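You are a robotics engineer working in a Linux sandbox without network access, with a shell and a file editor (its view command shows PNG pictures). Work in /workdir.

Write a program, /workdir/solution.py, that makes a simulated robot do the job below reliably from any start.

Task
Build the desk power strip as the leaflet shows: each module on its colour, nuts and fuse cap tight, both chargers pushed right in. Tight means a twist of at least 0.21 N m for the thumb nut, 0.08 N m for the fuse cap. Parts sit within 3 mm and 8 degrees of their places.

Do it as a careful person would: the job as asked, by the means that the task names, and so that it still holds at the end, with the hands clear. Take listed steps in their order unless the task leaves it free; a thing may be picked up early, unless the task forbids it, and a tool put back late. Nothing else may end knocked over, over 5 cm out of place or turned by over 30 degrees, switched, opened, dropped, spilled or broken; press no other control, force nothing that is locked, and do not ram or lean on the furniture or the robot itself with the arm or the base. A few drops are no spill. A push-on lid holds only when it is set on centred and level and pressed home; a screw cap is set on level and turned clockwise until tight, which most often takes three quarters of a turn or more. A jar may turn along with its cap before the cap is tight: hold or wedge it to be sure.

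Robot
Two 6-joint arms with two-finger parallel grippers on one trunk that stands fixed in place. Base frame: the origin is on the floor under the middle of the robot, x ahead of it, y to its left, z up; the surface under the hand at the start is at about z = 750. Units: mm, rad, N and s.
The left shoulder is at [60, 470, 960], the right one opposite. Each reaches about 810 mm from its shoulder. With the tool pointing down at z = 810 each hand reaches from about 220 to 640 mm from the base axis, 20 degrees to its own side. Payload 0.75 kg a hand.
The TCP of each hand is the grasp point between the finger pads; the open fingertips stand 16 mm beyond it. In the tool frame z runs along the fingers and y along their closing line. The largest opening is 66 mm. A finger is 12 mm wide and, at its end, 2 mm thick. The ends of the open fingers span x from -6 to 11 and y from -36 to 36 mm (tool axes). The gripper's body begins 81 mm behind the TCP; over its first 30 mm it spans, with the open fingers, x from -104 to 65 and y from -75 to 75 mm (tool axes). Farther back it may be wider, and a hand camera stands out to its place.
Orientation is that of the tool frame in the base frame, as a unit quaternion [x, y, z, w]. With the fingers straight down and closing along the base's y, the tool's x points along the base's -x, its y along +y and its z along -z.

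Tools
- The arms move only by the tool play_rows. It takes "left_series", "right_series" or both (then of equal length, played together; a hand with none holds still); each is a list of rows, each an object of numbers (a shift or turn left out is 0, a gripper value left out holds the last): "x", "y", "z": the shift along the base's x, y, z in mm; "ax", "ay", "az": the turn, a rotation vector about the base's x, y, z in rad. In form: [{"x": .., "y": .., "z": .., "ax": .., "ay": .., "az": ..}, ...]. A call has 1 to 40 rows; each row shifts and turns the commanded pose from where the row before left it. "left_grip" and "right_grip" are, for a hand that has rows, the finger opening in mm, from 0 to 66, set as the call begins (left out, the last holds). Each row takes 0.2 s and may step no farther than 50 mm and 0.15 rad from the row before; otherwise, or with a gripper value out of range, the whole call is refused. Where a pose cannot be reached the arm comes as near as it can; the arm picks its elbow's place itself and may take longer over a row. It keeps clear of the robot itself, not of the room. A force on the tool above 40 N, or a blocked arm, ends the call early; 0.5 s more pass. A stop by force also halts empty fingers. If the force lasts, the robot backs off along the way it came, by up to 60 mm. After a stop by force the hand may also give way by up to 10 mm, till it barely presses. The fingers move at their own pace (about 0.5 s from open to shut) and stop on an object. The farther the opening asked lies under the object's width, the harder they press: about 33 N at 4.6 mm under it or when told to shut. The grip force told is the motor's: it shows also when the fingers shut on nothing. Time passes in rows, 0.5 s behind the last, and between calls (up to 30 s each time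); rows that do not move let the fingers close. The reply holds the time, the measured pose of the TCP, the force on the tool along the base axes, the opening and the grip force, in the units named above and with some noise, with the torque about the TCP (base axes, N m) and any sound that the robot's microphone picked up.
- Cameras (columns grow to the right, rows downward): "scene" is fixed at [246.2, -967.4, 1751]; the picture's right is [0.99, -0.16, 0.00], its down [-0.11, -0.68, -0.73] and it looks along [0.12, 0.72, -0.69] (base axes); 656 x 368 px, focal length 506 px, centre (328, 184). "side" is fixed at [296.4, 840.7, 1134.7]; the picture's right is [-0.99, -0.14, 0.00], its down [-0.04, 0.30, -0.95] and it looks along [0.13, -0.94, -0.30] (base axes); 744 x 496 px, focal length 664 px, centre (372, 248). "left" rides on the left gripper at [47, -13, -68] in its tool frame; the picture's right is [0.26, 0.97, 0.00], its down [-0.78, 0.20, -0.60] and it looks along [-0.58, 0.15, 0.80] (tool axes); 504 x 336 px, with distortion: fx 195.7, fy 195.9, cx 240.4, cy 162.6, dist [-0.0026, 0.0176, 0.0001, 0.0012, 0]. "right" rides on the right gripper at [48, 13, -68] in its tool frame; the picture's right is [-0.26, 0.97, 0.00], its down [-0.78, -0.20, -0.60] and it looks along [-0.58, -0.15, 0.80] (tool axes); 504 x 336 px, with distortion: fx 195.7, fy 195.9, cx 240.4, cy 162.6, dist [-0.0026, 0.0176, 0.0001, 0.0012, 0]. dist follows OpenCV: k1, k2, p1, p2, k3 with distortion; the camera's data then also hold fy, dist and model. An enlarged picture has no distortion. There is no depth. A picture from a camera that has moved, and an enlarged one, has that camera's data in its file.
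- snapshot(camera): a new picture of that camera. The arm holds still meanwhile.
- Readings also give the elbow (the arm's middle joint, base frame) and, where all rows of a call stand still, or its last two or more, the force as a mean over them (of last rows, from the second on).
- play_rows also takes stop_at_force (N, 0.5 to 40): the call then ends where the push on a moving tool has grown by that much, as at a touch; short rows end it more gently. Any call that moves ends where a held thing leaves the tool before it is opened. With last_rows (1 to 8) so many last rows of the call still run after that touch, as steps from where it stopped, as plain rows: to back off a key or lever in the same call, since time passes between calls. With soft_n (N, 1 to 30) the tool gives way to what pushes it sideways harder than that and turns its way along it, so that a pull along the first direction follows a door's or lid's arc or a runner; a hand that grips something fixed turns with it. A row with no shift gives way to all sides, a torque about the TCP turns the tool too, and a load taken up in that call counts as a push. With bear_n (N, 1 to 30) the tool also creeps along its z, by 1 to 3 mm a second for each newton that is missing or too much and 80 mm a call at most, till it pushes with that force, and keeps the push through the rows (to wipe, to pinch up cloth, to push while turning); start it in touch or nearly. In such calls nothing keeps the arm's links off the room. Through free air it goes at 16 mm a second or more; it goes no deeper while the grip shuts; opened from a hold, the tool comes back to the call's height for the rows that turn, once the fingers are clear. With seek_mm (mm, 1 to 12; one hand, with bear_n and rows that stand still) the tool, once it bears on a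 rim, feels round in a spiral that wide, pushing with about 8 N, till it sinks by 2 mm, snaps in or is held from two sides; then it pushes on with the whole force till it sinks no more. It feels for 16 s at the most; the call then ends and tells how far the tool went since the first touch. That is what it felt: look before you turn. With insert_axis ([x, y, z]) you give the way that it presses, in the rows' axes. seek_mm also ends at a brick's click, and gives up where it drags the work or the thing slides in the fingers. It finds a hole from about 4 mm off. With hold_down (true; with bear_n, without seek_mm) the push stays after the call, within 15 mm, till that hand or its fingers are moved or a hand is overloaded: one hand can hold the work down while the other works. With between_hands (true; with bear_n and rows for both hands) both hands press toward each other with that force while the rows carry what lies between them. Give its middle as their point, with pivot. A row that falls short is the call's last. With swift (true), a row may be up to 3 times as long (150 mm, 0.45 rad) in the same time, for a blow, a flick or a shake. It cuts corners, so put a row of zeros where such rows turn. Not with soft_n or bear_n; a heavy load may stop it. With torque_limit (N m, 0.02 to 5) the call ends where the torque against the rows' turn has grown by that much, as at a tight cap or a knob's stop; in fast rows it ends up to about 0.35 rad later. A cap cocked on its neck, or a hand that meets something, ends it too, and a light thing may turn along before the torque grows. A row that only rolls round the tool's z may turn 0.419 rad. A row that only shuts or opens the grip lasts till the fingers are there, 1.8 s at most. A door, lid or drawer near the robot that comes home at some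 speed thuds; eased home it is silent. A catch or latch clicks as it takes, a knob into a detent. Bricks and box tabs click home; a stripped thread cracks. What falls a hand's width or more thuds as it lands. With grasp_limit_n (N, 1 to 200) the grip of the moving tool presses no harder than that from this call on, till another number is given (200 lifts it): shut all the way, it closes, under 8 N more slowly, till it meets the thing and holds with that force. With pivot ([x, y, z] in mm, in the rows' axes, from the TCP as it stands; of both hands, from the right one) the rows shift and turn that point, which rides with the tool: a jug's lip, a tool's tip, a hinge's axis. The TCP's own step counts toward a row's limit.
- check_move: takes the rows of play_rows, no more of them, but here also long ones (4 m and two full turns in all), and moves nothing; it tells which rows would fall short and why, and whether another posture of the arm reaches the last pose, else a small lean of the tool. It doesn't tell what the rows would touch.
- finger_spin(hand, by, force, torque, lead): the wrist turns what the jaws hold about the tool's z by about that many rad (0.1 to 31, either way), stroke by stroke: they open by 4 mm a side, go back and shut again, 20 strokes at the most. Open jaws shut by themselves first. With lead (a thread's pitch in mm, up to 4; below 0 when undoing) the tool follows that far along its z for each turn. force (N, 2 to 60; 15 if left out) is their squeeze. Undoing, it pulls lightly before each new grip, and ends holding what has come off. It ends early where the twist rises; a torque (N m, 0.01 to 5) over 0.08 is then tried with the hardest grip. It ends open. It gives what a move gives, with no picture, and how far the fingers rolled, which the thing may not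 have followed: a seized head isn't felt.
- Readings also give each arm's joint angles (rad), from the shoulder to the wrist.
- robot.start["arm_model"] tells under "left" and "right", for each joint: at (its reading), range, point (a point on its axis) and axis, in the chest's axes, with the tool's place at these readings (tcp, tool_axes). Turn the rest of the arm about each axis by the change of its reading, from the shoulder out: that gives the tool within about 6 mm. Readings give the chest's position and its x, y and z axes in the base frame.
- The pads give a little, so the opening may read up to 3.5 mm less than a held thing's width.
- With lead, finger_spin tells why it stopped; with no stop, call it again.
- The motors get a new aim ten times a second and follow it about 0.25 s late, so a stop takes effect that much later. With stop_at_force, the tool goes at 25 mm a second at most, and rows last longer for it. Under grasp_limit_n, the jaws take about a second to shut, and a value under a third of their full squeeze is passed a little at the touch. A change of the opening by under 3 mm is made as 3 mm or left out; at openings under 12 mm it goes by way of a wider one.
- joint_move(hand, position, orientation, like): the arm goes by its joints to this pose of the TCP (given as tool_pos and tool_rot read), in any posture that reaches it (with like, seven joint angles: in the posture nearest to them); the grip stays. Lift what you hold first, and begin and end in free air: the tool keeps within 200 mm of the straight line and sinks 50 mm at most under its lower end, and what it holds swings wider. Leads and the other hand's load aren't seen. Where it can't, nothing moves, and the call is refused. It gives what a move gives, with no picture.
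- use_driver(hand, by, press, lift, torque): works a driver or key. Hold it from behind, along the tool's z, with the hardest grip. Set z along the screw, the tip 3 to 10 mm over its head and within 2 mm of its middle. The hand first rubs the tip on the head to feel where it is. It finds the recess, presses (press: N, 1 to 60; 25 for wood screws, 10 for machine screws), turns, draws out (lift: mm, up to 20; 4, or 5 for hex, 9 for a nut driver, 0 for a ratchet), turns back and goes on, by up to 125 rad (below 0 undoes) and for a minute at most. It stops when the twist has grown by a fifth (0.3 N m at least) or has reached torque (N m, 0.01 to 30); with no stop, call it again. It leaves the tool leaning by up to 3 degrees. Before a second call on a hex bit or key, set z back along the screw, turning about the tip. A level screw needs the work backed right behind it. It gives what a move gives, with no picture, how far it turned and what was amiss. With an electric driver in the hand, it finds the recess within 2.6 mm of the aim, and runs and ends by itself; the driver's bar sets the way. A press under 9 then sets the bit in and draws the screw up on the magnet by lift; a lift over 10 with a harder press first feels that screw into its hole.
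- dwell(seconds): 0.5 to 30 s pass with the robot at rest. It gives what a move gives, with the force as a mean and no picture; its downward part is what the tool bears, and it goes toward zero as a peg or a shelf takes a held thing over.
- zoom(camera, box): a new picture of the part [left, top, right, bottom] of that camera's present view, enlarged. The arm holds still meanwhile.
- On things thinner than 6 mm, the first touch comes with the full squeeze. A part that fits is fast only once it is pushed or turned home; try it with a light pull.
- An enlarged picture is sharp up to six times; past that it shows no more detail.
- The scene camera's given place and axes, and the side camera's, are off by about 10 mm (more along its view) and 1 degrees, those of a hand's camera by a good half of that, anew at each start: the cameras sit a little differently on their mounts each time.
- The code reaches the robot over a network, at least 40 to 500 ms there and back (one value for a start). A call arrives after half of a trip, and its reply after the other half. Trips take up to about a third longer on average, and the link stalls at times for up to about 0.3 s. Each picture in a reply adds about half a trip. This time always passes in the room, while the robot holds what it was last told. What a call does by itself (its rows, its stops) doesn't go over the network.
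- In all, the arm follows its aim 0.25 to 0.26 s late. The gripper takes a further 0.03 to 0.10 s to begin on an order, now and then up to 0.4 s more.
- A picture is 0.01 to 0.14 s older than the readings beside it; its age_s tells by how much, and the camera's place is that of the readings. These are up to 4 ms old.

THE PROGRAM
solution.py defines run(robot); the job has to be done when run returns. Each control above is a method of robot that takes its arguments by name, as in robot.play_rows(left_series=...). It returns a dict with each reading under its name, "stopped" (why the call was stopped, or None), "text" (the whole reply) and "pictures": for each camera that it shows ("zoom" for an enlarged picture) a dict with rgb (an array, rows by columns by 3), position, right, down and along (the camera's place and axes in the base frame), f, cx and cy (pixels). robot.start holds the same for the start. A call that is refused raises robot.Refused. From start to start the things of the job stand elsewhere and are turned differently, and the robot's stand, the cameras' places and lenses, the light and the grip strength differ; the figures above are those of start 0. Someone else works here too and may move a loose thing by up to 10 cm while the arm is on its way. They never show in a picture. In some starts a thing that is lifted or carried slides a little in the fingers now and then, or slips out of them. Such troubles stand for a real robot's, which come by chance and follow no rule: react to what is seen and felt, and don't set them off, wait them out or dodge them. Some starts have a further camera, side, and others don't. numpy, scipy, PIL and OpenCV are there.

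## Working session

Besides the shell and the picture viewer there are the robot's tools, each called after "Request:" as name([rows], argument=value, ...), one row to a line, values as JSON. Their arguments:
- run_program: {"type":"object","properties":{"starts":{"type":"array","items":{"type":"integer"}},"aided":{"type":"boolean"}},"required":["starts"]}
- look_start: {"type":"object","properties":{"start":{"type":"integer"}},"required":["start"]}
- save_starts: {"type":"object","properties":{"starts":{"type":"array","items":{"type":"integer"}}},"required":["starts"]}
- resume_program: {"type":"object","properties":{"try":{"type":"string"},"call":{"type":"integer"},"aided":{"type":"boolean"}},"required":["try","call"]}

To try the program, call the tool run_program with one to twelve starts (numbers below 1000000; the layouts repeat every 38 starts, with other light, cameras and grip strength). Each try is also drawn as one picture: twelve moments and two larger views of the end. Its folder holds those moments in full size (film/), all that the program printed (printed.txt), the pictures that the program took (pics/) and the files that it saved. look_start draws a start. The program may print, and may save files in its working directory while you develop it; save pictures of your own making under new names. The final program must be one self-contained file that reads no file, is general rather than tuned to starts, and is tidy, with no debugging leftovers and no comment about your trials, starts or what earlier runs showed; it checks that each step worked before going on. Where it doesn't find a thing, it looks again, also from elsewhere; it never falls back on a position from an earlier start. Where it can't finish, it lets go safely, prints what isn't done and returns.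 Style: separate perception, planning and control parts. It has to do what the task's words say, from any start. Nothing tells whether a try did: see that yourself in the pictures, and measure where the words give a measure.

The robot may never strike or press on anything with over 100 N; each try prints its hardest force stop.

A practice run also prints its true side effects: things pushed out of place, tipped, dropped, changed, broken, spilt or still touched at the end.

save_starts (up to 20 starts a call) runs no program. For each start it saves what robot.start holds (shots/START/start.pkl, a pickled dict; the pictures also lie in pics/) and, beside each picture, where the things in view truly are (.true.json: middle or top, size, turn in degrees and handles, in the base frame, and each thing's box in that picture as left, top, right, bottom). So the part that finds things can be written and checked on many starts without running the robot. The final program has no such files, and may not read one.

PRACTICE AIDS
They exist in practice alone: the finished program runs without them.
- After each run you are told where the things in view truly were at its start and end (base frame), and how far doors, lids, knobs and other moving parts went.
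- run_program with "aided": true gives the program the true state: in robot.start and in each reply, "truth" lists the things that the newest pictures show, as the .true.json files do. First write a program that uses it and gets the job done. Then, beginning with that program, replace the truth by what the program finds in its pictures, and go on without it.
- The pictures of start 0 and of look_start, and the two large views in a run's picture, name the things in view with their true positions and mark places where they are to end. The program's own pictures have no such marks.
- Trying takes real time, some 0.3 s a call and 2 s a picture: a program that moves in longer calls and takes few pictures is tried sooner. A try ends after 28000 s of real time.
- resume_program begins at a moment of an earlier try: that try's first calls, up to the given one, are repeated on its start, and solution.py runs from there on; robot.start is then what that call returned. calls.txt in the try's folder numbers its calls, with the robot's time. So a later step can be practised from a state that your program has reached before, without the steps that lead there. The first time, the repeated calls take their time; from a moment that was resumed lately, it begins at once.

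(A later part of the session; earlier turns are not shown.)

```bash
cd /workdir; grep -h -E "stood|banding" runs/031_start12/dev.txt | head -14; grep -h -E "stood|banding" runs/031_start5/dev.txt | head -8; echo; awk '/PLAN fuse 13/{f=1} f' runs/031_start2/dev.txt | grep -v "sight_strip" | head -120 | cut -c1-150
```

```text
41   banding 0.26
41   stood 0.70 [-0.5  0.3  1.7]
567   banding 0.45
567   stood 0.66 [ 2.4  0.5 -0. ]
569   banding 0.54
569   stood 0.23 [0.3 0.1 0.2]
577   banding 0.47
577   stood 0.66 [2.7 0.8 0.1]
580   banding 0.42
580   stood 0.68 [-0.2 -0.2  0.2]
582   banding 0.52
582   stood 0.20 [ 0.2 -0.5  0.2]
590   banding 0.41
590   stood 0.60 [2.3 1.3 0.5]
41   banding 0.18
41   stood 0.69 [-0.5 -0.1  0.8]
538   banding 0.37
538   stood 0.00 [ 1.2 -0.4 -0.6]
546   banding 0.42
546   stood 0.69 [ 1.6 -0.  -0.6]
549   banding 0.34
549   stood 0.00 [-0.7 -0.4  0.1]

571 PLAN fuse 13.0 [269  10  16] pick:r30/w6 seat:r30/w6
575   banding 0.02
575   stood 0.00 [-2.1  1.6  0.3]
575 PRINT Trying again: the fuse is not where it was.
578 INSPECT fuse
583   banding 0.48
583   stood 0.68 [ 3.8 -0.1 -1. ]
583   inspect fuse True score 0.70 [270.  14.  15.] tilt 1
583 PLAN fuse 13.0 [270  13  16] pick:r30/w6 seat:r30/w6
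586   banding 0.08
586   stood 0.17 [-0.6  0.2 -1.6]
586 PRINT Trying again: the fuse is not where it was.
589 INSPECT fuse
594   banding 0.49
594   stood 0.65 [ 3.5  0.1 -0.9]
594   inspect fuse True score 0.70 [270.  14.  15.] tilt 0
594 PLAN fuse 13.0 [270  13  16] pick:r30/w6 seat:r30/w6
597   banding 0.08
597   stood 0.14 [-0.5 -0.2 -2.4]
597 PRINT Trying again: the fuse is not where it was.
600 INSPECT fuse
605   banding 0.48
605   stood 0.64 [ 3.5  0.1 -1. ]
605   inspect fuse True score 0.70 [270.  14.  15.] tilt 0
605 PLAN fuse 13.0 [270  13  16] pick:r30/w6 seat:r30/w6
608   banding 0.12
608   stood 0.53 [-0.3  0.2 -1.1]
610   banding 0.18
610   stood 0.64 [ 0.2  0.2 -0.2]
612   arrive [ 0.1 -0.5 -0.2 -0.3  0.1 -0. ]
613   shut right 6.3 4.9 32.4
616   sight_load fuse r d [ 0.7 -0.4 -5.4  3.  -5.4  0.1] sup 0.87 69
616 PLAN fuse 13.0 [269  16  54] seat:r36/w6
620   witness [ 70. 136.  99.]
622   sight_load fuse r+l d [-0.8 -1.9  7.7  7.5 -6.   0.1] sup 0.79 158
622   go 0.0 at [-2.8  3.2 95.5] [ 5.6  7.2 -1.2] off 4.2 Fz 3.3
623   go 78.2 at [-0.5 -0.2 78. ] [0.  0.3 0.2] off 0.6 Fz -0.1
625   sight_load fuse r+l d [-0.2  0.6  0.2 -3.6  1.7  0. ] sup 0.69 184
625   go 0.0 at [ 0.2 -0.9 78.7] [-1.8 -3.3  0.2] off 0.9 Fz -0.1
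626   go 71.2 at [ 1.3  0.2 70.3] [-0.  -0.4  0.1] off 1.3 Fz -3.4
628   sight_load fuse r+l d [ 0.3 -0.7 -0.4 -0.9  1.1  0. ] sup 0.73 167
628   go 0.0 at [ 2.3  0.4 70.1] [-1.2 -1.1 -0.2] off 2.4 Fz -3.4
629   go 66.2 at [-0.1  0.6 66.8] [-0.2  0.2 -0.2] off 0.7 Fz -3.5
630   go 60.2 at [-0.  -0.4 60.2] [0.3 0.  0.3] off 0.4 Fz 2.6
631   go 54.2 at [-0.5 -0.9 55.3] [0.2 0.  0.2] off 1.0 Fz 3.2
632   go 45.5 at [-0.7  0.5 49.2] [ 0.4  0.1 -0.1] off 0.8 Fz 5.0
634   sight_load fuse r+l d [-0.2  0.6 -0.3  3.8 -4.7 -0. ] sup 0.66 129
634   go 0.0 at [-2.7  2.3 49.7] [ 5.2  3.9 -0. ] off 3.5 Fz 5.0
638   sight_fitted fuse r d [-0.4 -0.6 -0.1] sup 0.71 85
638   banding 0.40
638 INSPECT cap
644   inspect cap True score 0.59 [425.  12.   3.] tilt 89
644   inspect cap False score 0.59 [425.  12.   3.] tilt 89
648   hollow 0.68
648   hollow 0.07
648 PLAN cap 13.0 [425  11   2] pick:r1/w26 pass:l40/w26 seat:l10/w26
651   sight_loose cap r d [ 0.2  1.   0.   0.1  1.5 -0.5] sup 0.70 192
653   sight_loose cap r d [-0.3 -0.2  1.1 -0.   0.  -0.1] sup 0.58 190
655   arrive [-1.  -0.9  0.2 -0.2 -0.1 -0.3]
656   shut right 26 24.7 32.1
659   sight_load cap r d [-0.  -0.5 -0.2 -0.  -0.  -0.5] sup 0.63 153
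659 PLAN cap 13.0 [424   6  45] pass:l45/w26 seat:l10/w26
659 HAND_OVER 
662   sight_load cap r d [-0.1 -0.1  0.   0.1 -0.2  0.2] sup 0.62 149
664   hand_over cap l d [ 2.   1.2 -1.4  0.7 -2.2  2.1] sup 0.69 193
666   hand_over cap l d [-1.   0.3  1.3 -1.2  1.  -0.7] sup 0.69 167
668   hand_over cap l d [-0.2 -0.4 -0.4 -1.1  1.1 -0.9] sup 0.72 163
669   arrive [ 0.  -0.2  0.5  0.  -0.2  0.2]
671   shut left 26 24.7 31.9
675   sight_load cap l d [ 1.1 -1.5 -1.3  2.3 -0.4 -0.2] sup 0.75 116
675 PLAN cap 13.0 [-79  60 122] seat:l10/w26
678   witness [-104. -182.  103.]
680   sight_load cap l+r d [-0.1  0.   0.5  0.   0.5  0. ] sup 0.72 181
680   go 0.0 at [ 1.1 -2.  96.5] [-0.9  0.2  0.5] off 2.3 Fz 3.7
681   go 78.2 at [ 0.3 -2.6 72. ] [-0.5  0.3 -0.3] off 2.6 Fz 3.8
683   sight_load cap l+r d [ 0.3 -0.  -0.5 -0.  -0.1  0.1] sup 0.68 237
683   go 0.0 at [-0.9 -2.1 71.3] [-0.4  0.5  0.1] off 2.3 Fz 3.8
685 PRINT Trying again: the housing is not where it was.
688 SET_DOWN 
690   STOP left stopped in row 8 (left hand): the arm was blocked; the commanded pose is now the measured one []
690 PRINT Trying again: the left hand was stopped on its way: stopped in row 8 (left hand): the arm was blocked; the commanded pose is now the measure
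693 SET_DOWN 
694   STOP left stopped in row 7 (left hand): the arm was blocked; the commanded pose is now the measured one []
694 PRINT Trying again: the left hand was stopped on its way: stopped in row 7 (left hand): the arm was blocked; the commanded pose is now the measure
697 SET_DOWN 
702 RELOCATE_LONG housing
708   find_long strip l+r d [-0.3 -0.1  0.3  0.  -0.   0.5] sup 0.61 403
708 INSPECT cap
712   inspect cap True score 0.68 [ -53. -109.   22.] tilt 1
712   inspect cap False score 0.68 [ -53. -109.   22.] tilt 1
714   hollow -0.03
714 PLAN cap 13.0 [ -52 -108   22] pick:l9/w26 seat:l10/w26
718   sight_loose cap l d [-1.9  2.5  0.3 -1.8 -0.9 -0.1] sup 0.78 213
720   sight_loose cap l d [ 0.3 -0.1 -1.3 -0.5  0.   0. ] sup 0.76 206
722   arrive [-0.1 -0.1  0.6 -0.1 -0.   0. ]
723   shut left 26 24.7 32.5
726   sight_load cap l d [ 0.8 -1.4 -1.7  0.4 -0.5  0. ] sup 0.81 112
726 PLAN cap 13.0 [ -60 -109   58] seat:l10/w26
728   witness [-104. -182.  104.]
730   sight_load cap l+r d [-0.2  0.1  0.6  0.1  0.2 -0. ] sup 0.71 172
730   go 0.0 at [-1.3  0.4 99.1] [-0.2  0.2  0.6] off 1.3 Fz 4.6
731   go 78.2 at [ 0.4  0.2 77.9] [-0.1  0.   0.1] off 0.5 Fz 4.6
733   sight_load cap l+r d [ 0.  -0.   0.3 -0.3 -0.4 -0. ] sup 0.64 226
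733   go 0.0 at [-0.9 -0.  76.4] [ 0.3 -0.1  0.3] off 0.9 Fz 4.6
734   go 71.2 at [-0.5 -1.2 69.5] [-0.1  0.4 -0.1] off 1.3 Fz -0.6
736   sight_load cap l+r d [ 0.4  0.  -1.   0.3  0.8  0.1] sup 0.64 234
736   go 0.0 at [-1.6 -0.8 67.8] [-0.9  0.6  0.2] off 1.8 Fz -0.6
737   go 60.2 at [ 0.1 -0.7 58.7] [-0.3  0.   0. ] off 0.7 Fz 1.8
738   go 54.2 at [ 0.6 -0.3 55.5] [ 0.1 -0.3 -0. ] off 0.6 Fz 5.0
739   go 50.8 at [ 0.7 -0.1 53. ] [-0.  -0.2 -0. ] off 0.7 Fz 4.5
741   sight_load cap l+r d [-0.4  0.1  0.2 -0.4 -0.9 -0. ] sup 0.60 235
741   go 0.0 at [-0.6  1.2 49.7] [ 0.8 -0.5 -1. ] off 1.4 Fz 4.5
745   sight_fitted cap l d [-0.2  0.5  0.1] sup 0.69 214
745 SCREW cap left lean 0 5.4 rad
751   hold [112.6   0.   45.7] lean 0 [-5.7, -3.5, 12.8]
754   sight_fitted cap l d [ 0.3 -0.3  1. ] sup 0.86 194
759   turned 5.40 z 53.0 tool off [ 0.1 -0.8 -0.9 -0.7 -0.1 -0. ] open 24.3 twist 0.06
767   STOP left stopped in row 40 (left hand): the torque grew by the amount asked; the commanded pose is now the measured one []
767   turned 3.99 z 52.0 tool off [-1.1 -1.3 -0.1 -0.2  0.5 -0. ] open 24.7 twist -0.16
775   cinch True [0.22, 0.44] 24.3 31.7
```

```bash
cd /workdir; wc -l src/*.py; ls runs | tail -20
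```

```text
   125 src/a_geom.py
   153 src/b_shape.py
    83 src/c_arm.py
   267 src/d_kit.py
   250 src/e_vision.py
   166 src/f_rig.py
   299 src/g_find.py
    88 src/h_world.py
   196 src/i_plan.py
    82 src/j_stance.py
   181 src/k_hand.py
   113 src/m_cell.py
    53 src/n_survey.py
   231 src/o_look.py
   101 src/p_handle.py
   248 src/q_fit.py
   106 src/z_run.py
  2742 total
028_start1
028_start17
028_start19
028_start2
028_start20
028_start27
028_start29
028_start3
028_start31
028_start36
029_start0
029_start12
029_start5
030_start12
031_start0
031_start1
031_start12
031_start2
031_start5
031_start7
```

```bash
cd /workdir; cat src/o_look.py src/q_fit.py
```

```text
# ======================================================================================
# Looking: the hands carry their cameras about to keep what is known of the kit up to date.
# ======================================================================================

KIT = [kind for kind, xs in POCKETS.items() for _ in xs] + ["cover", "nut", "nut", "fuse", "cap", "charger", "charger"]
CLOSE, WIDE = (180, 230, 300, 380, 480), (280, 340, 420)
ON_BOARD_SIGMA, STRIP_SIGMA = (3, 3, 0.8, 0.01, 0.01, 0.08), (2, 2, 1.5, 0.003, 0.003, 0.01)
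SEEN, WELL_SEEN = 0.48, 0.62


def all_round(elevation):
    return [direction(heading * DEG, elevation * DEG) for heading in range(0, 360, 20)]


def post(cell, hand, point, wishes, distances, screens, keep_off=()):
    """Takes an empty hand to where its camera sees a point. Tells whether there is such a place."""
    obstacles = cell.obstacles(hand) + [(UNEXPLORED, cell.board.pose), *keep_off]
    goal = vantage(hand.side, cell.rig.mount(hand.side), point, wishes, distances, obstacles, screens)
    if goal is not None:
        if hand.opening < OPEN - 4:
            hand.set_opening(OPEN)
        cell.travel(hand, goal)
    return goal is not None


def glance(cell, point, wishes, radius=None, but=None):
    """A view of a point by the nearer hand: a wide one, or a close one of so much around it."""
    hand = cell.nearer_hand(point)
    cell.park(cell.other(hand))
    if not post(cell, hand, point, wishes, CLOSE if radius else WIDE, cell.things(but)):
        raise Trouble("there is no place to look from")
    view = cell.picture(hand.side, around(point, radius) if radius else None)
    view.jitter = 3e-3
    return view


def two_glances(cell, point, radius=None, but=None, wishes=None):
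    """Two views of a point from different sides."""
    first = glance(cell, point, wishes or all_round(58), radius, but)
    heading = math.atan2(*(first.eye - point)[1::-1])
    beside = [direction(heading + turned * DEG, 52 * DEG) for turned in (-150, -110, -75, 75, 110, 150)]
    return [first, glance(cell, point, beside, radius, but)]


def note(cell, part, sighting):
    """Takes a sighting as a part's pose; it is sure if the part is well seen lying flat."""
    flat = laid_flat(part.kind, sighting.pose, cell.board.pose)
    part.pose = trued(part.kind, sighting.pose) if flat is None else flat
    part.sure = flat is not None and sighting.score > WELL_SEEN and part.kind != "cap"


def find_among(cell, parts, views):
    """Finds as many of these parts in the views as they show, and returns the rest."""
    missing = list(parts)
    for sighting in find_parts([part.kind for part in parts], views, cell.board.pose, cell.things(cell.board, *parts)):
        part = next(part for part in missing if part.kind == sighting.kind)
        note(cell, part, sighting)
        missing.remove(part)
    return missing


def take_stock(cell, views):
    """Finds the leaflet, the pockets' colours and all the parts in the survey's views."""
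    leaflet = find_leaflet(views, cell.board.pose, [cell.housing.body])
    cell.leaflet.pose = None if leaflet is None else leaflet @ pose(-5 * EY)
    cell.pockets = pocket_places([view for view in views if view.camera in SIDES], cell.housing.pose)
    cell.parts = [Part(kind) for kind in KIT]
    cover, fuse = (cell.parts[KIT.index(kind)] for kind in ("cover", "fuse"))
    cover.pose = cell.board.pose @ pose(ON_BOARD["cover"])
    cover.sure = find_long(cell, cover, best_views(views, cover.middle, [], 5), 20, 0.06)
    fuse.pose = stands("fuse", cell.board.pose)[0]
    fuse.sure = fuse_in_stand(fuse.pose, best_views(views, fuse.middle, [], 4), cell.things(cell.board, fuse)).score > SEEN
    find_among(cell, [part for part in cell.parts if part.pose is None], views)
    cell.explored = True


def find_long(cell, part, views, spread, sweep):
    """Finds the housing or the cover, lying flat within so far of where it was. Tells whether it did."""
    strip = part is cell.housing
    shape, others = (cell.strip(), cell.things(part, *cell.fitted())) if strip else (part.shape, cell.things(part))
    start = flat_pose(*part.pose[:2, 3], BOARD_Z, yaw_of(part.pose))
    fit = track(shape, start, views, (4, 4, 0.5, 0.002, 0.002, 0.02), spread, sweep, others)
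    if fit.support > SEEN and strip:
        cell.move_housing(fit.pose)
    elif fit.support > SEEN:
        part.pose = fit.pose
    return fit.support > SEEN


def relocate_long(cell, part):
    """Looks at the housing or the cover from both ends and finds it anew."""
    views = [glance(cell, apply(part.pose, (x, 0, 70)), all_round(70), but=part) for x in (-130, 130)]
    part.sure = any(find_long(cell, part, views, *scope) for scope in ((20, 0.06), (60, 0.2), (120, 0.6)))
    if not part.sure:
        raise Trouble(f"the {part.kind} is not to be found")


def seat_taken(cell, kind, T):
    """The place along the housing of the free seat in which a part at this pose has come to rest, if any."""
    fitting, in_housing = FITTINGS[kind], inverse(cell.housing.pose) @ T @ symmetries(kind, 30)
    for x, S in itertools.product(cell.free_seats(kind), in_housing):
        highest = fitting.left if kind in THREADS else fitting.rest
        if norm(S[:2, 3] - (x, 0)) < 4 and norm(rotvec(S)) < 0.28 and fitting.rest - 4 < S[2, 3] < highest + 3:
            return x
    return None


def inspect(cell, part):
    """Looks closely at the place where a part is thought to be, and makes sure of its pose if it is there."""
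    others, board = cell.things(cell.board, part), cell.board.pose
    point = np.r_[part.middle[:2], min(part.middle[2], top_at(part.middle, others, board) + 16)]
    views = two_glances(cell, point, 62, part)
    sighting = identify(part.kind, point, views, board, others, True, cell.seat_poses(part.kind))
    if sighting.score < 0.7:
        sighting = max(sighting, identify(part.kind, point, views, board, others, False), key=lambda s: s.score)
    if sighting.score < 0.53:
        return
    x = seat_taken(cell, part.kind, sighting.pose)
    if x is not None:
        return cell.settle(part, x)
    if overlaps(sighting, others, board):
        return
    note(cell, part, sighting)
    if part.kind == "cap":
        ends = [unit(sign * part.pose[:3, 2] + 0.9 * EZ) for sign in (-1, 1) if sign * part.pose[2, 2] > -0.7]
        views = [glance(cell, part.middle, [end], 35, part) for end in ends]
        T = cap_right_way(part.pose, views, others)
        if T is None:
            raise Trouble("the cap's open end is not to be made out")
        part.pose = trued("cap", T)
    part.sure = True


def search(cell, part):
    """Looks for a part round its last place, then all over the board. Tells whether it turned up."""
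    places = [apply(cell.board.pose, (x, 0, 70)) for x in (-330, -110, 110, 330)]
    rounds = [places] if part.pose is None else [[np.r_[part.middle[:2], BOARD_Z + 70]], places]
    views, cell.explored = [], False
    try:
        for points in rounds:
            for point in points:
                views += two_glances(cell, point, but=part)
            if not find_among(cell, [part], views):
                return True
        return False
    finally:
        cell.explored = True


def locate(cell, part):
    """Makes sure of a loose part's pose."""
    if not part.sure and part.kind == "cover":
        relocate_long(cell, part)
    if not part.sure and part.pose is not None:
        inspect(cell, part)
    if not part.sure and search(cell, part) and not part.sure:
        inspect(cell, part)
    if not part.sure:
        raise Trouble(f"the {part.kind} is not to be found")


def field_of(part, tool):
    """What a picture has to take in of a part that a hand at this pose is to hold."""
    if part.kind == "cover":
        return around(apply(tool, PAD), 110)
    return around(part.middle, part.shape.radius + 22)


def sight_loose(cell, hand, part, grasp):
    """Follows a part that lies before the hand."""
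    view = cell.picture(hand.side, field_of(part, part.pose @ grasp.tool))
    others, board = cell.things(part), cell.board.pose
    if part.kind == "fuse" and norm(part.middle - apply(stands("fuse", board)[0], part.shape.centre)) < 7:
        upright = pose(part.middle - part.shape.centre, board[:3, :3])
        score, _, T = fuse_in_stand(upright, [view], cell.things(part, cell.board))
        T = shifted(part.pose, apply(T, part.shape.centre) - part.middle)
    else:
        flat = laid_flat(part.kind, part.pose, board) is not None
        sigma = ON_BOARD_SIGMA if flat else (3, 3, 1.5, 0.04, 0.04, 0.08)
        sweep = 0.0 if part.kind in ROUND and abs(part.pose[2, 2]) > 0.95 else 8 / part.shape.radius
        fit = track(part.shape, part.pose, [view], sigma, 14, sweep, others, apply(grasp.tool, PAD))
        score, T = credit(part.kind, fit, [view], others), unspun(part.kind, fit.pose, part.pose)
    if score < SEEN:
        part.sure = False
        raise Trouble(f"the {part.kind} is not where it was")
    part.pose = T


def sight_load(cell, hand, views=None):
    """Follows the part that a hand holds, as far as it shows: it may have slid and turned between the pads."""
    part = hand.load
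    others, margin = cell.things(part), min(1.5, hand.width / 25)
    views = views or [cell.picture(hand.side, field_of(part, hand.pose))]
    tool = cell.rig.tool(views[0], hand.side)
    before = tool @ hand.grip
    if sum(len(visible_edges(view, part.shape, before, others, margin)[0]) for view in views) < 25:
        return
    fit = track(part.shape, before, views, (2, 2, 1, 0.03, 0.03, 0.06), 9, 0.25, others,
                apply(inverse(hand.grip), PAD), tool[:3, [2, 0, 1]], margin=margin)
    part.sure = fit.support > SEEN
    if not part.sure:
        raise Trouble(f"the {part.kind} is not in the fingers as it was")
    hand.grip = inverse(tool) @ unspun(part.kind, fit.pose, before)


def sight_strip(cell, view, x, mate=None, but=None, axes=np.eye(3)):
    """The housing's pose as a view shows it at this place along it, true to the mate there."""
    loose = cell.things(cell.housing, *[part for part in cell.fitted() if part is not but])
    fit = track(cell.strip(but), cell.housing.pose, [view], STRIP_SIGMA, 14, 0.04, loose, (x, 0, 45), axes)
    if fit.support < SEEN:
        cell.housing.sure = False
        raise Trouble("the housing is not where it was")
    if mate is None:
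        return fit.pose
    at = pose((x, 0, 0 if mate == "stud" else POCKET_FLOOR))
    screens = [(part.shape, fit.pose @ pose(part.seat)) for part in cell.fitted()
               if part is not but and norm(part.seat - at[:3, 3]) > 5]
    near = fit_pose(SHAPES[mate], fit.pose @ at, [view], (0.7, 0.7, 0.3, 0.002, 0.002, 0.005), 1.5,
                    loose + screens, (0, 0, 55 - at[2, 3]))
    return near.pose @ inverse(at) if near.support > SEEN else fit.pose


def sight_fitted(cell, view, part, play=1.0):
    """A fitted part's shift off its seat as the view shows it, or None if the part isn't seen there."""
    frame = sight_strip(cell, view, part.seat[0], but=part)
    cell.move_housing(frame)
    others = [(cell.strip(part), frame)] + cell.things(cell.housing, *cell.fitted())
    fit = fit_pose(part.shape, frame @ pose(part.seat), [view], (0.6, 0.6, play, 0.004, 0.004, 0.01), 1 + play, others)
    return apply(inverse(frame), fit.pose[:3, 3]) - part.seat if credit(part.kind, fit, [view], others) > SEEN else None


# ======================================================================================
# Fitting: putting a part into its seat, and screwing it tight.
# ======================================================================================

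class Insertion:
    """Takes a hand's load down into its seat. For a close fit the other hand watches from the side."""

    def __init__(self, cell, hand, step):
        self.cell, self.hand, self.part, self.spare = cell, hand, hand.load, step.spare
        self.fitting = FITTINGS[self.part.kind]
        self.frame = cell.housing.pose
        self.x = min(cell.free_seats(self.part.kind), key=lambda x: norm(apply(self.frame, x * EX) - step.pose[:3, 3]))
        hand.grip = hand.grip @ inverse(step.pose) @ self.goal(self.fitting.left)
        self.long = self.part.kind == "cover"
        self.near = inverse(hand.grip)[0, 3] if self.long else self.x
        self.far = -math.copysign(STUD_X, self.near) if self.long else self.x
        self.witness = None

    def goal(self, height):
        return self.frame @ pose((self.x, 0, height))

    def place(self):
        """How far the part is off its seat's axis, and its height."""
        T = inverse(self.goal(0)) @ self.hand.pose @ self.hand.grip
        ends = np.outer((-STUD_X, STUD_X) if self.long else (0,), EX)
        return np.linalg.norm((apply(T, ends) - ends)[:, :2], axis=1).max(), T[2, 3]

    def go(self, height, pace=6.0):
        touching = height < self.fitting.entry
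        if self.hand.glide(self.goal(height) @ inverse(self.hand.grip), pace, touching=touching) and not touching:
            raise Trouble(f"the {self.part.kind} met something over its seat")

    def mouth(self, x):
        return apply(self.frame, (x, 0, self.fitting.entry + 4))

    def post_witness(self):
        cell, hand, other = self.cell, self.hand, self.cell.other(self.hand)
        down = arm_bodies(hand.side, joints_for(hand.side, self.goal(self.fitting.entry) @ inverse(hand.grip)), OPEN)
        wishes = [unit(self.frame[:3, 0] * np.sign(self.far) + 0.7 * EZ)] if self.long else all_round(28)
        screens = [body for body in cell.things(self.part) + down[:3]]
        if post(cell, other, self.mouth(self.far) + 4 * EZ, wishes, CLOSE, screens, down):
            self.witness = other

    def look(self):
        """Fits the strip and the load to new pictures, so that the one is known against the other."""
        cell, hand, mate = self.cell, self.hand, self.fitting.mate
        above = max(0.0, self.place()[1] - self.fitting.entry) / 2 * EZ
        beside = self.witness and cell.picture(self.witness.side, around(self.mouth(self.far) + above, 48))
        own = cell.picture(hand.side, around(self.mouth(self.near) + above, 110 if self.long else 58))
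        self.frame = sight_strip(cell, own, self.near, None if self.long else mate)
        cell.move_housing(self.frame)
        if beside:
            beside.move(self.frame @ inverse(sight_strip(cell, beside, self.far, mate, axes=beside.pose[:3, :3])))
        sight_load(cell, hand, [own, beside] if beside else [own])

    def line_up(self):
        """Comes down step by step till the part stands just over its seat."""
        for height in self.fitting.entry + np.array([16, 9, 4]):
            self.look()
            if self.place()[1] > height + 2.5:
                self.go(height)

    def entered(self):
        off, height = self.place()
        return off < 4.5 and height < self.fitting.entry - 3.5

    def feel_in(self, force):
        self.hand.stand(4, bear_n=force, seek_mm=3.5, insert_axis=[0, 0, -1])
        self.hand.forget_aim()

    def plug_in(self):
        """Pushes a charger in, ever harder, till it snaps home."""
        for force in (9, 15, 22):
            self.feel_in(force)
            if "snap" in self.cell.link.heard or not self.entered():
                break
        if self.entered():
            self.hand.stand(6, bear_n=force + 3, insert_axis=[0, 0, -1])
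            self.hand.forget_aim()
        return "snap" in self.cell.link.heard

    def enter(self):
        """Lowers the part into its seat, feeling for the way if need be. Tells whether it is down."""
        fitting, self.cell.link.heard = self.fitting, ""
        for depth in (2, 8):
            self.go(fitting.entry - depth, 3.0)
        if self.part.kind == "charger":
            return self.plug_in()
        if not self.entered() and not self.long:
            self.feel_in(5)
        if not self.entered():
            return False
        self.go(fitting.left - (0 if self.long else 2.5), 4.0)
        self.look()
        if self.place()[1] > fitting.left + 3.5 and not self.long:
            self.feel_in(5)
        return self.place()[1] < fitting.left + 3.5

    def sits_right(self):
        """Looks from where the hand is, and if need be from elsewhere, whether the part is in its seat."""
        cell, point, radius = self.cell, self.mouth(self.near), 110 if self.long else 55
        for attempt in range(3):
            view = (glance(cell, point, [direction(attempt * math.pi + 1.2, 55 * DEG)], radius, self.part) if attempt
                    else cell.picture(self.hand.side, around(point, radius)))
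            off = sight_fitted(cell, view, self.part)
            if off is not None and abs(off[2]) < 3:
                return True
        return False

    def run(self):
        cell, hand, part, fitting = self.cell, self.hand, self.part, self.fitting
        cell.travel(hand, self.goal(fitting.left + HOVER) @ inverse(hand.grip))
        if fitting.mate:
            self.post_witness()
        for _ in range(3):
            self.line_up()
            if self.enter():
                break
            hand.rise(fitting.entry + 24 - self.place()[1])
        else:
            raise Trouble(f"the {part.kind} does not go into its seat")
        let_go(hand, self.spare)
        cell.settle(part, self.x)
        if not self.sits_right():
            part.seat, part.sure = None, False
            raise Trouble(f"the {part.kind} does not sit right")


class Screwing:
    """Turns a part that sits on its thread till it is tight, while the other hand holds the strip down."""

    def __init__(self, cell, part):
        self.cell, self.part, self.thread = cell, part, THREADS[part.kind]
        self.stroke = best_stroke(part, cell.room() + cell.things(part))
        if self.stroke is None:
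            raise Trouble(f"no hand can turn the {part.kind}")
        self.hand, self.grasp = cell.hands[self.stroke.side], self.stroke.grasp
        self.axis, self.twists = part.pose, None

    def tool(self, spin):
        return self.axis @ turn(EZ * spin) @ self.grasp.tool

    def spin(self):
        """How far round the hand stands."""
        middle = (self.stroke.first + self.stroke.last) / 2
        return middle + wrap(yaw_of(inverse(self.axis) @ self.hand.pose @ inverse(self.grasp.tool)) - middle)

    def sweep(self, end, pitch=0.0, **options):
        """Turns the hand about the part's axis to this spin, sinking with the thread."""
        start = self.spin()
        spins = np.linspace(start, end, math.ceil(abs(end - start) / 0.1) + 2)[1:]
        way = [joints_for(self.hand.side, shifted(self.tool(spin), EZ * (spin - start) * pitch / math.tau)) for spin in spins]
        stopped = self.hand.follow(way, touching=pitch > 0, **options)
        self.sink((start - self.spin()) * pitch / math.tau)
        return stopped

    def sink(self, by):
        by = min(by, self.part.seat[2] - FITTINGS[self.part.kind].rest)
        self.part.seat = self.part.seat - by * EZ
        self.axis = shifted(self.axis, -by * EZ)

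    def hold_down(self):
        cell, holder = self.cell, self.cell.other(self.hand)
        swept = [body for spin in np.linspace(self.stroke.first, self.stroke.last, 9) for lift in (0, HOVER)
                 for body in arm_bodies(self.hand.side, joints_for(self.hand.side, shifted(self.tool(spin), lift * EZ)), OPEN)]
        bars = [x for x in (-112, -56, 0, 56, 112) if abs(x - self.part.seat[0]) > 240]
        points = [apply(cell.housing.pose, (x, 0, HOUSING_TOP + COVER_THICKNESS)) for x in bars]
        goal = pressing_pose(holder.side, points, cell.room() + cell.things() + swept)
        if goal is None:
            cell.park(holder)
            return
        cell.park(self.hand)
        holder.set_opening(0)
        cell.travel(holder, shifted(goal, 30 * EZ))
        for height in (12, 3):
            holder.glide(shifted(goal, height * EZ), 8)
        holder.stand(6, bear_n=9, hold_down=True, insert_axis=[0, 0, -1])
        holder.forget_aim()

    def look(self):
        """Finds the part's axis and height anew."""
        cell, part = self.cell, self.part
        view = cell.picture(self.hand.side, around(apply(self.axis, part.shape.centre), 55))
        off = sight_fitted(cell, view, part, 3.0)
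        if off is None:
            part.seat, part.sure = None, False
            raise Trouble(f"the {part.kind} is not on its thread")
        self.axis = cell.housing.pose @ pose(part.seat + off)
        part.seat = part.seat + off[2] * EZ

    def twist(self):
        tool_z = self.hand.pose[:3, 2]
        return float(self.hand.reading("wrist_torque") @ tool_z / tool_z[2])

    def cinch(self):
        """Turns on in small steps and notes the twist after each, till the part is tight or runs freely."""
        while self.spin() > self.stroke.last + 0.1 and not self.is_tight():
            self.sweep(self.spin() - 0.13, self.thread.pitch)
            self.twists.append(self.twist())
            if len(self.twists) > 4 and max(self.twists[-4:]) < 0.55 * self.thread.tight + 0.02:
                self.twists = None
                return

    def is_tight(self):
        """Tight is a steady twist at the aim, or one well over the task's at which the pads keep slipping."""
        twists, (_, tight, aim) = self.twists or [0.0], self.thread
        return (min(twists[-2:]) > aim and len(twists) > 1 or twists[-1] > aim + 0.25
                or len(twists) > 20 and np.percentile(twists[-16:], 80) > tight + 0.07)

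    def turn_once(self):
        """One stroke from the grip to the release: a quick one, or a careful one once the part has come snug."""
        hand = self.hand
        hand.arrive(self.tool(self.stroke.first), 2.5)
        if not hand.shut_on(self.grasp.width):
            raise Trouble(f"the fingers missed the {self.part.kind}")
        if self.twists is not None:
            self.cinch()
        elif self.sweep(self.stroke.last, self.thread.pitch, torque_limit=0.1) or self.twist() > 0.75 * self.thread.aim:
            self.twists = []
        turned = self.stroke.first - self.spin()
        hand.follow([hand.joints], touching=True)
        hand.set_opening(self.grasp.width + STROKE_SPARE)
        return max(turned, 1.0)

    def run(self):
        cell, hand, part, stroke = self.cell, self.hand, self.part, self.stroke
        self.hold_down()
        hand.set_opening(self.grasp.width + STROKE_SPARE)
        cell.travel(hand, drawn_in(hand.side, shifted(self.tool(stroke.first), HOVER * EZ), 2.0))
        self.look()
        hand.glide(shifted(self.tool(stroke.first), 12 * EZ), 10)
        turned = looked = self.turn_once()
        while not self.is_tight():
            if turned > 14 * math.tau:
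                raise Trouble(f"the {part.kind} does not come tight")
            self.sweep(stroke.first)
            if turned > looked + 14:
                self.look()
                looked = turned
            turned += self.turn_once()
        hand.rise()
        self.look()
        cell.other(hand).rise()
        if part.seat[2] > FITTINGS[part.kind].rest + 2.8:
            raise Trouble(f"the {part.kind} is stuck short of its seat")
        part.seat[2], part.tight = FITTINGS[part.kind].rest, True
```

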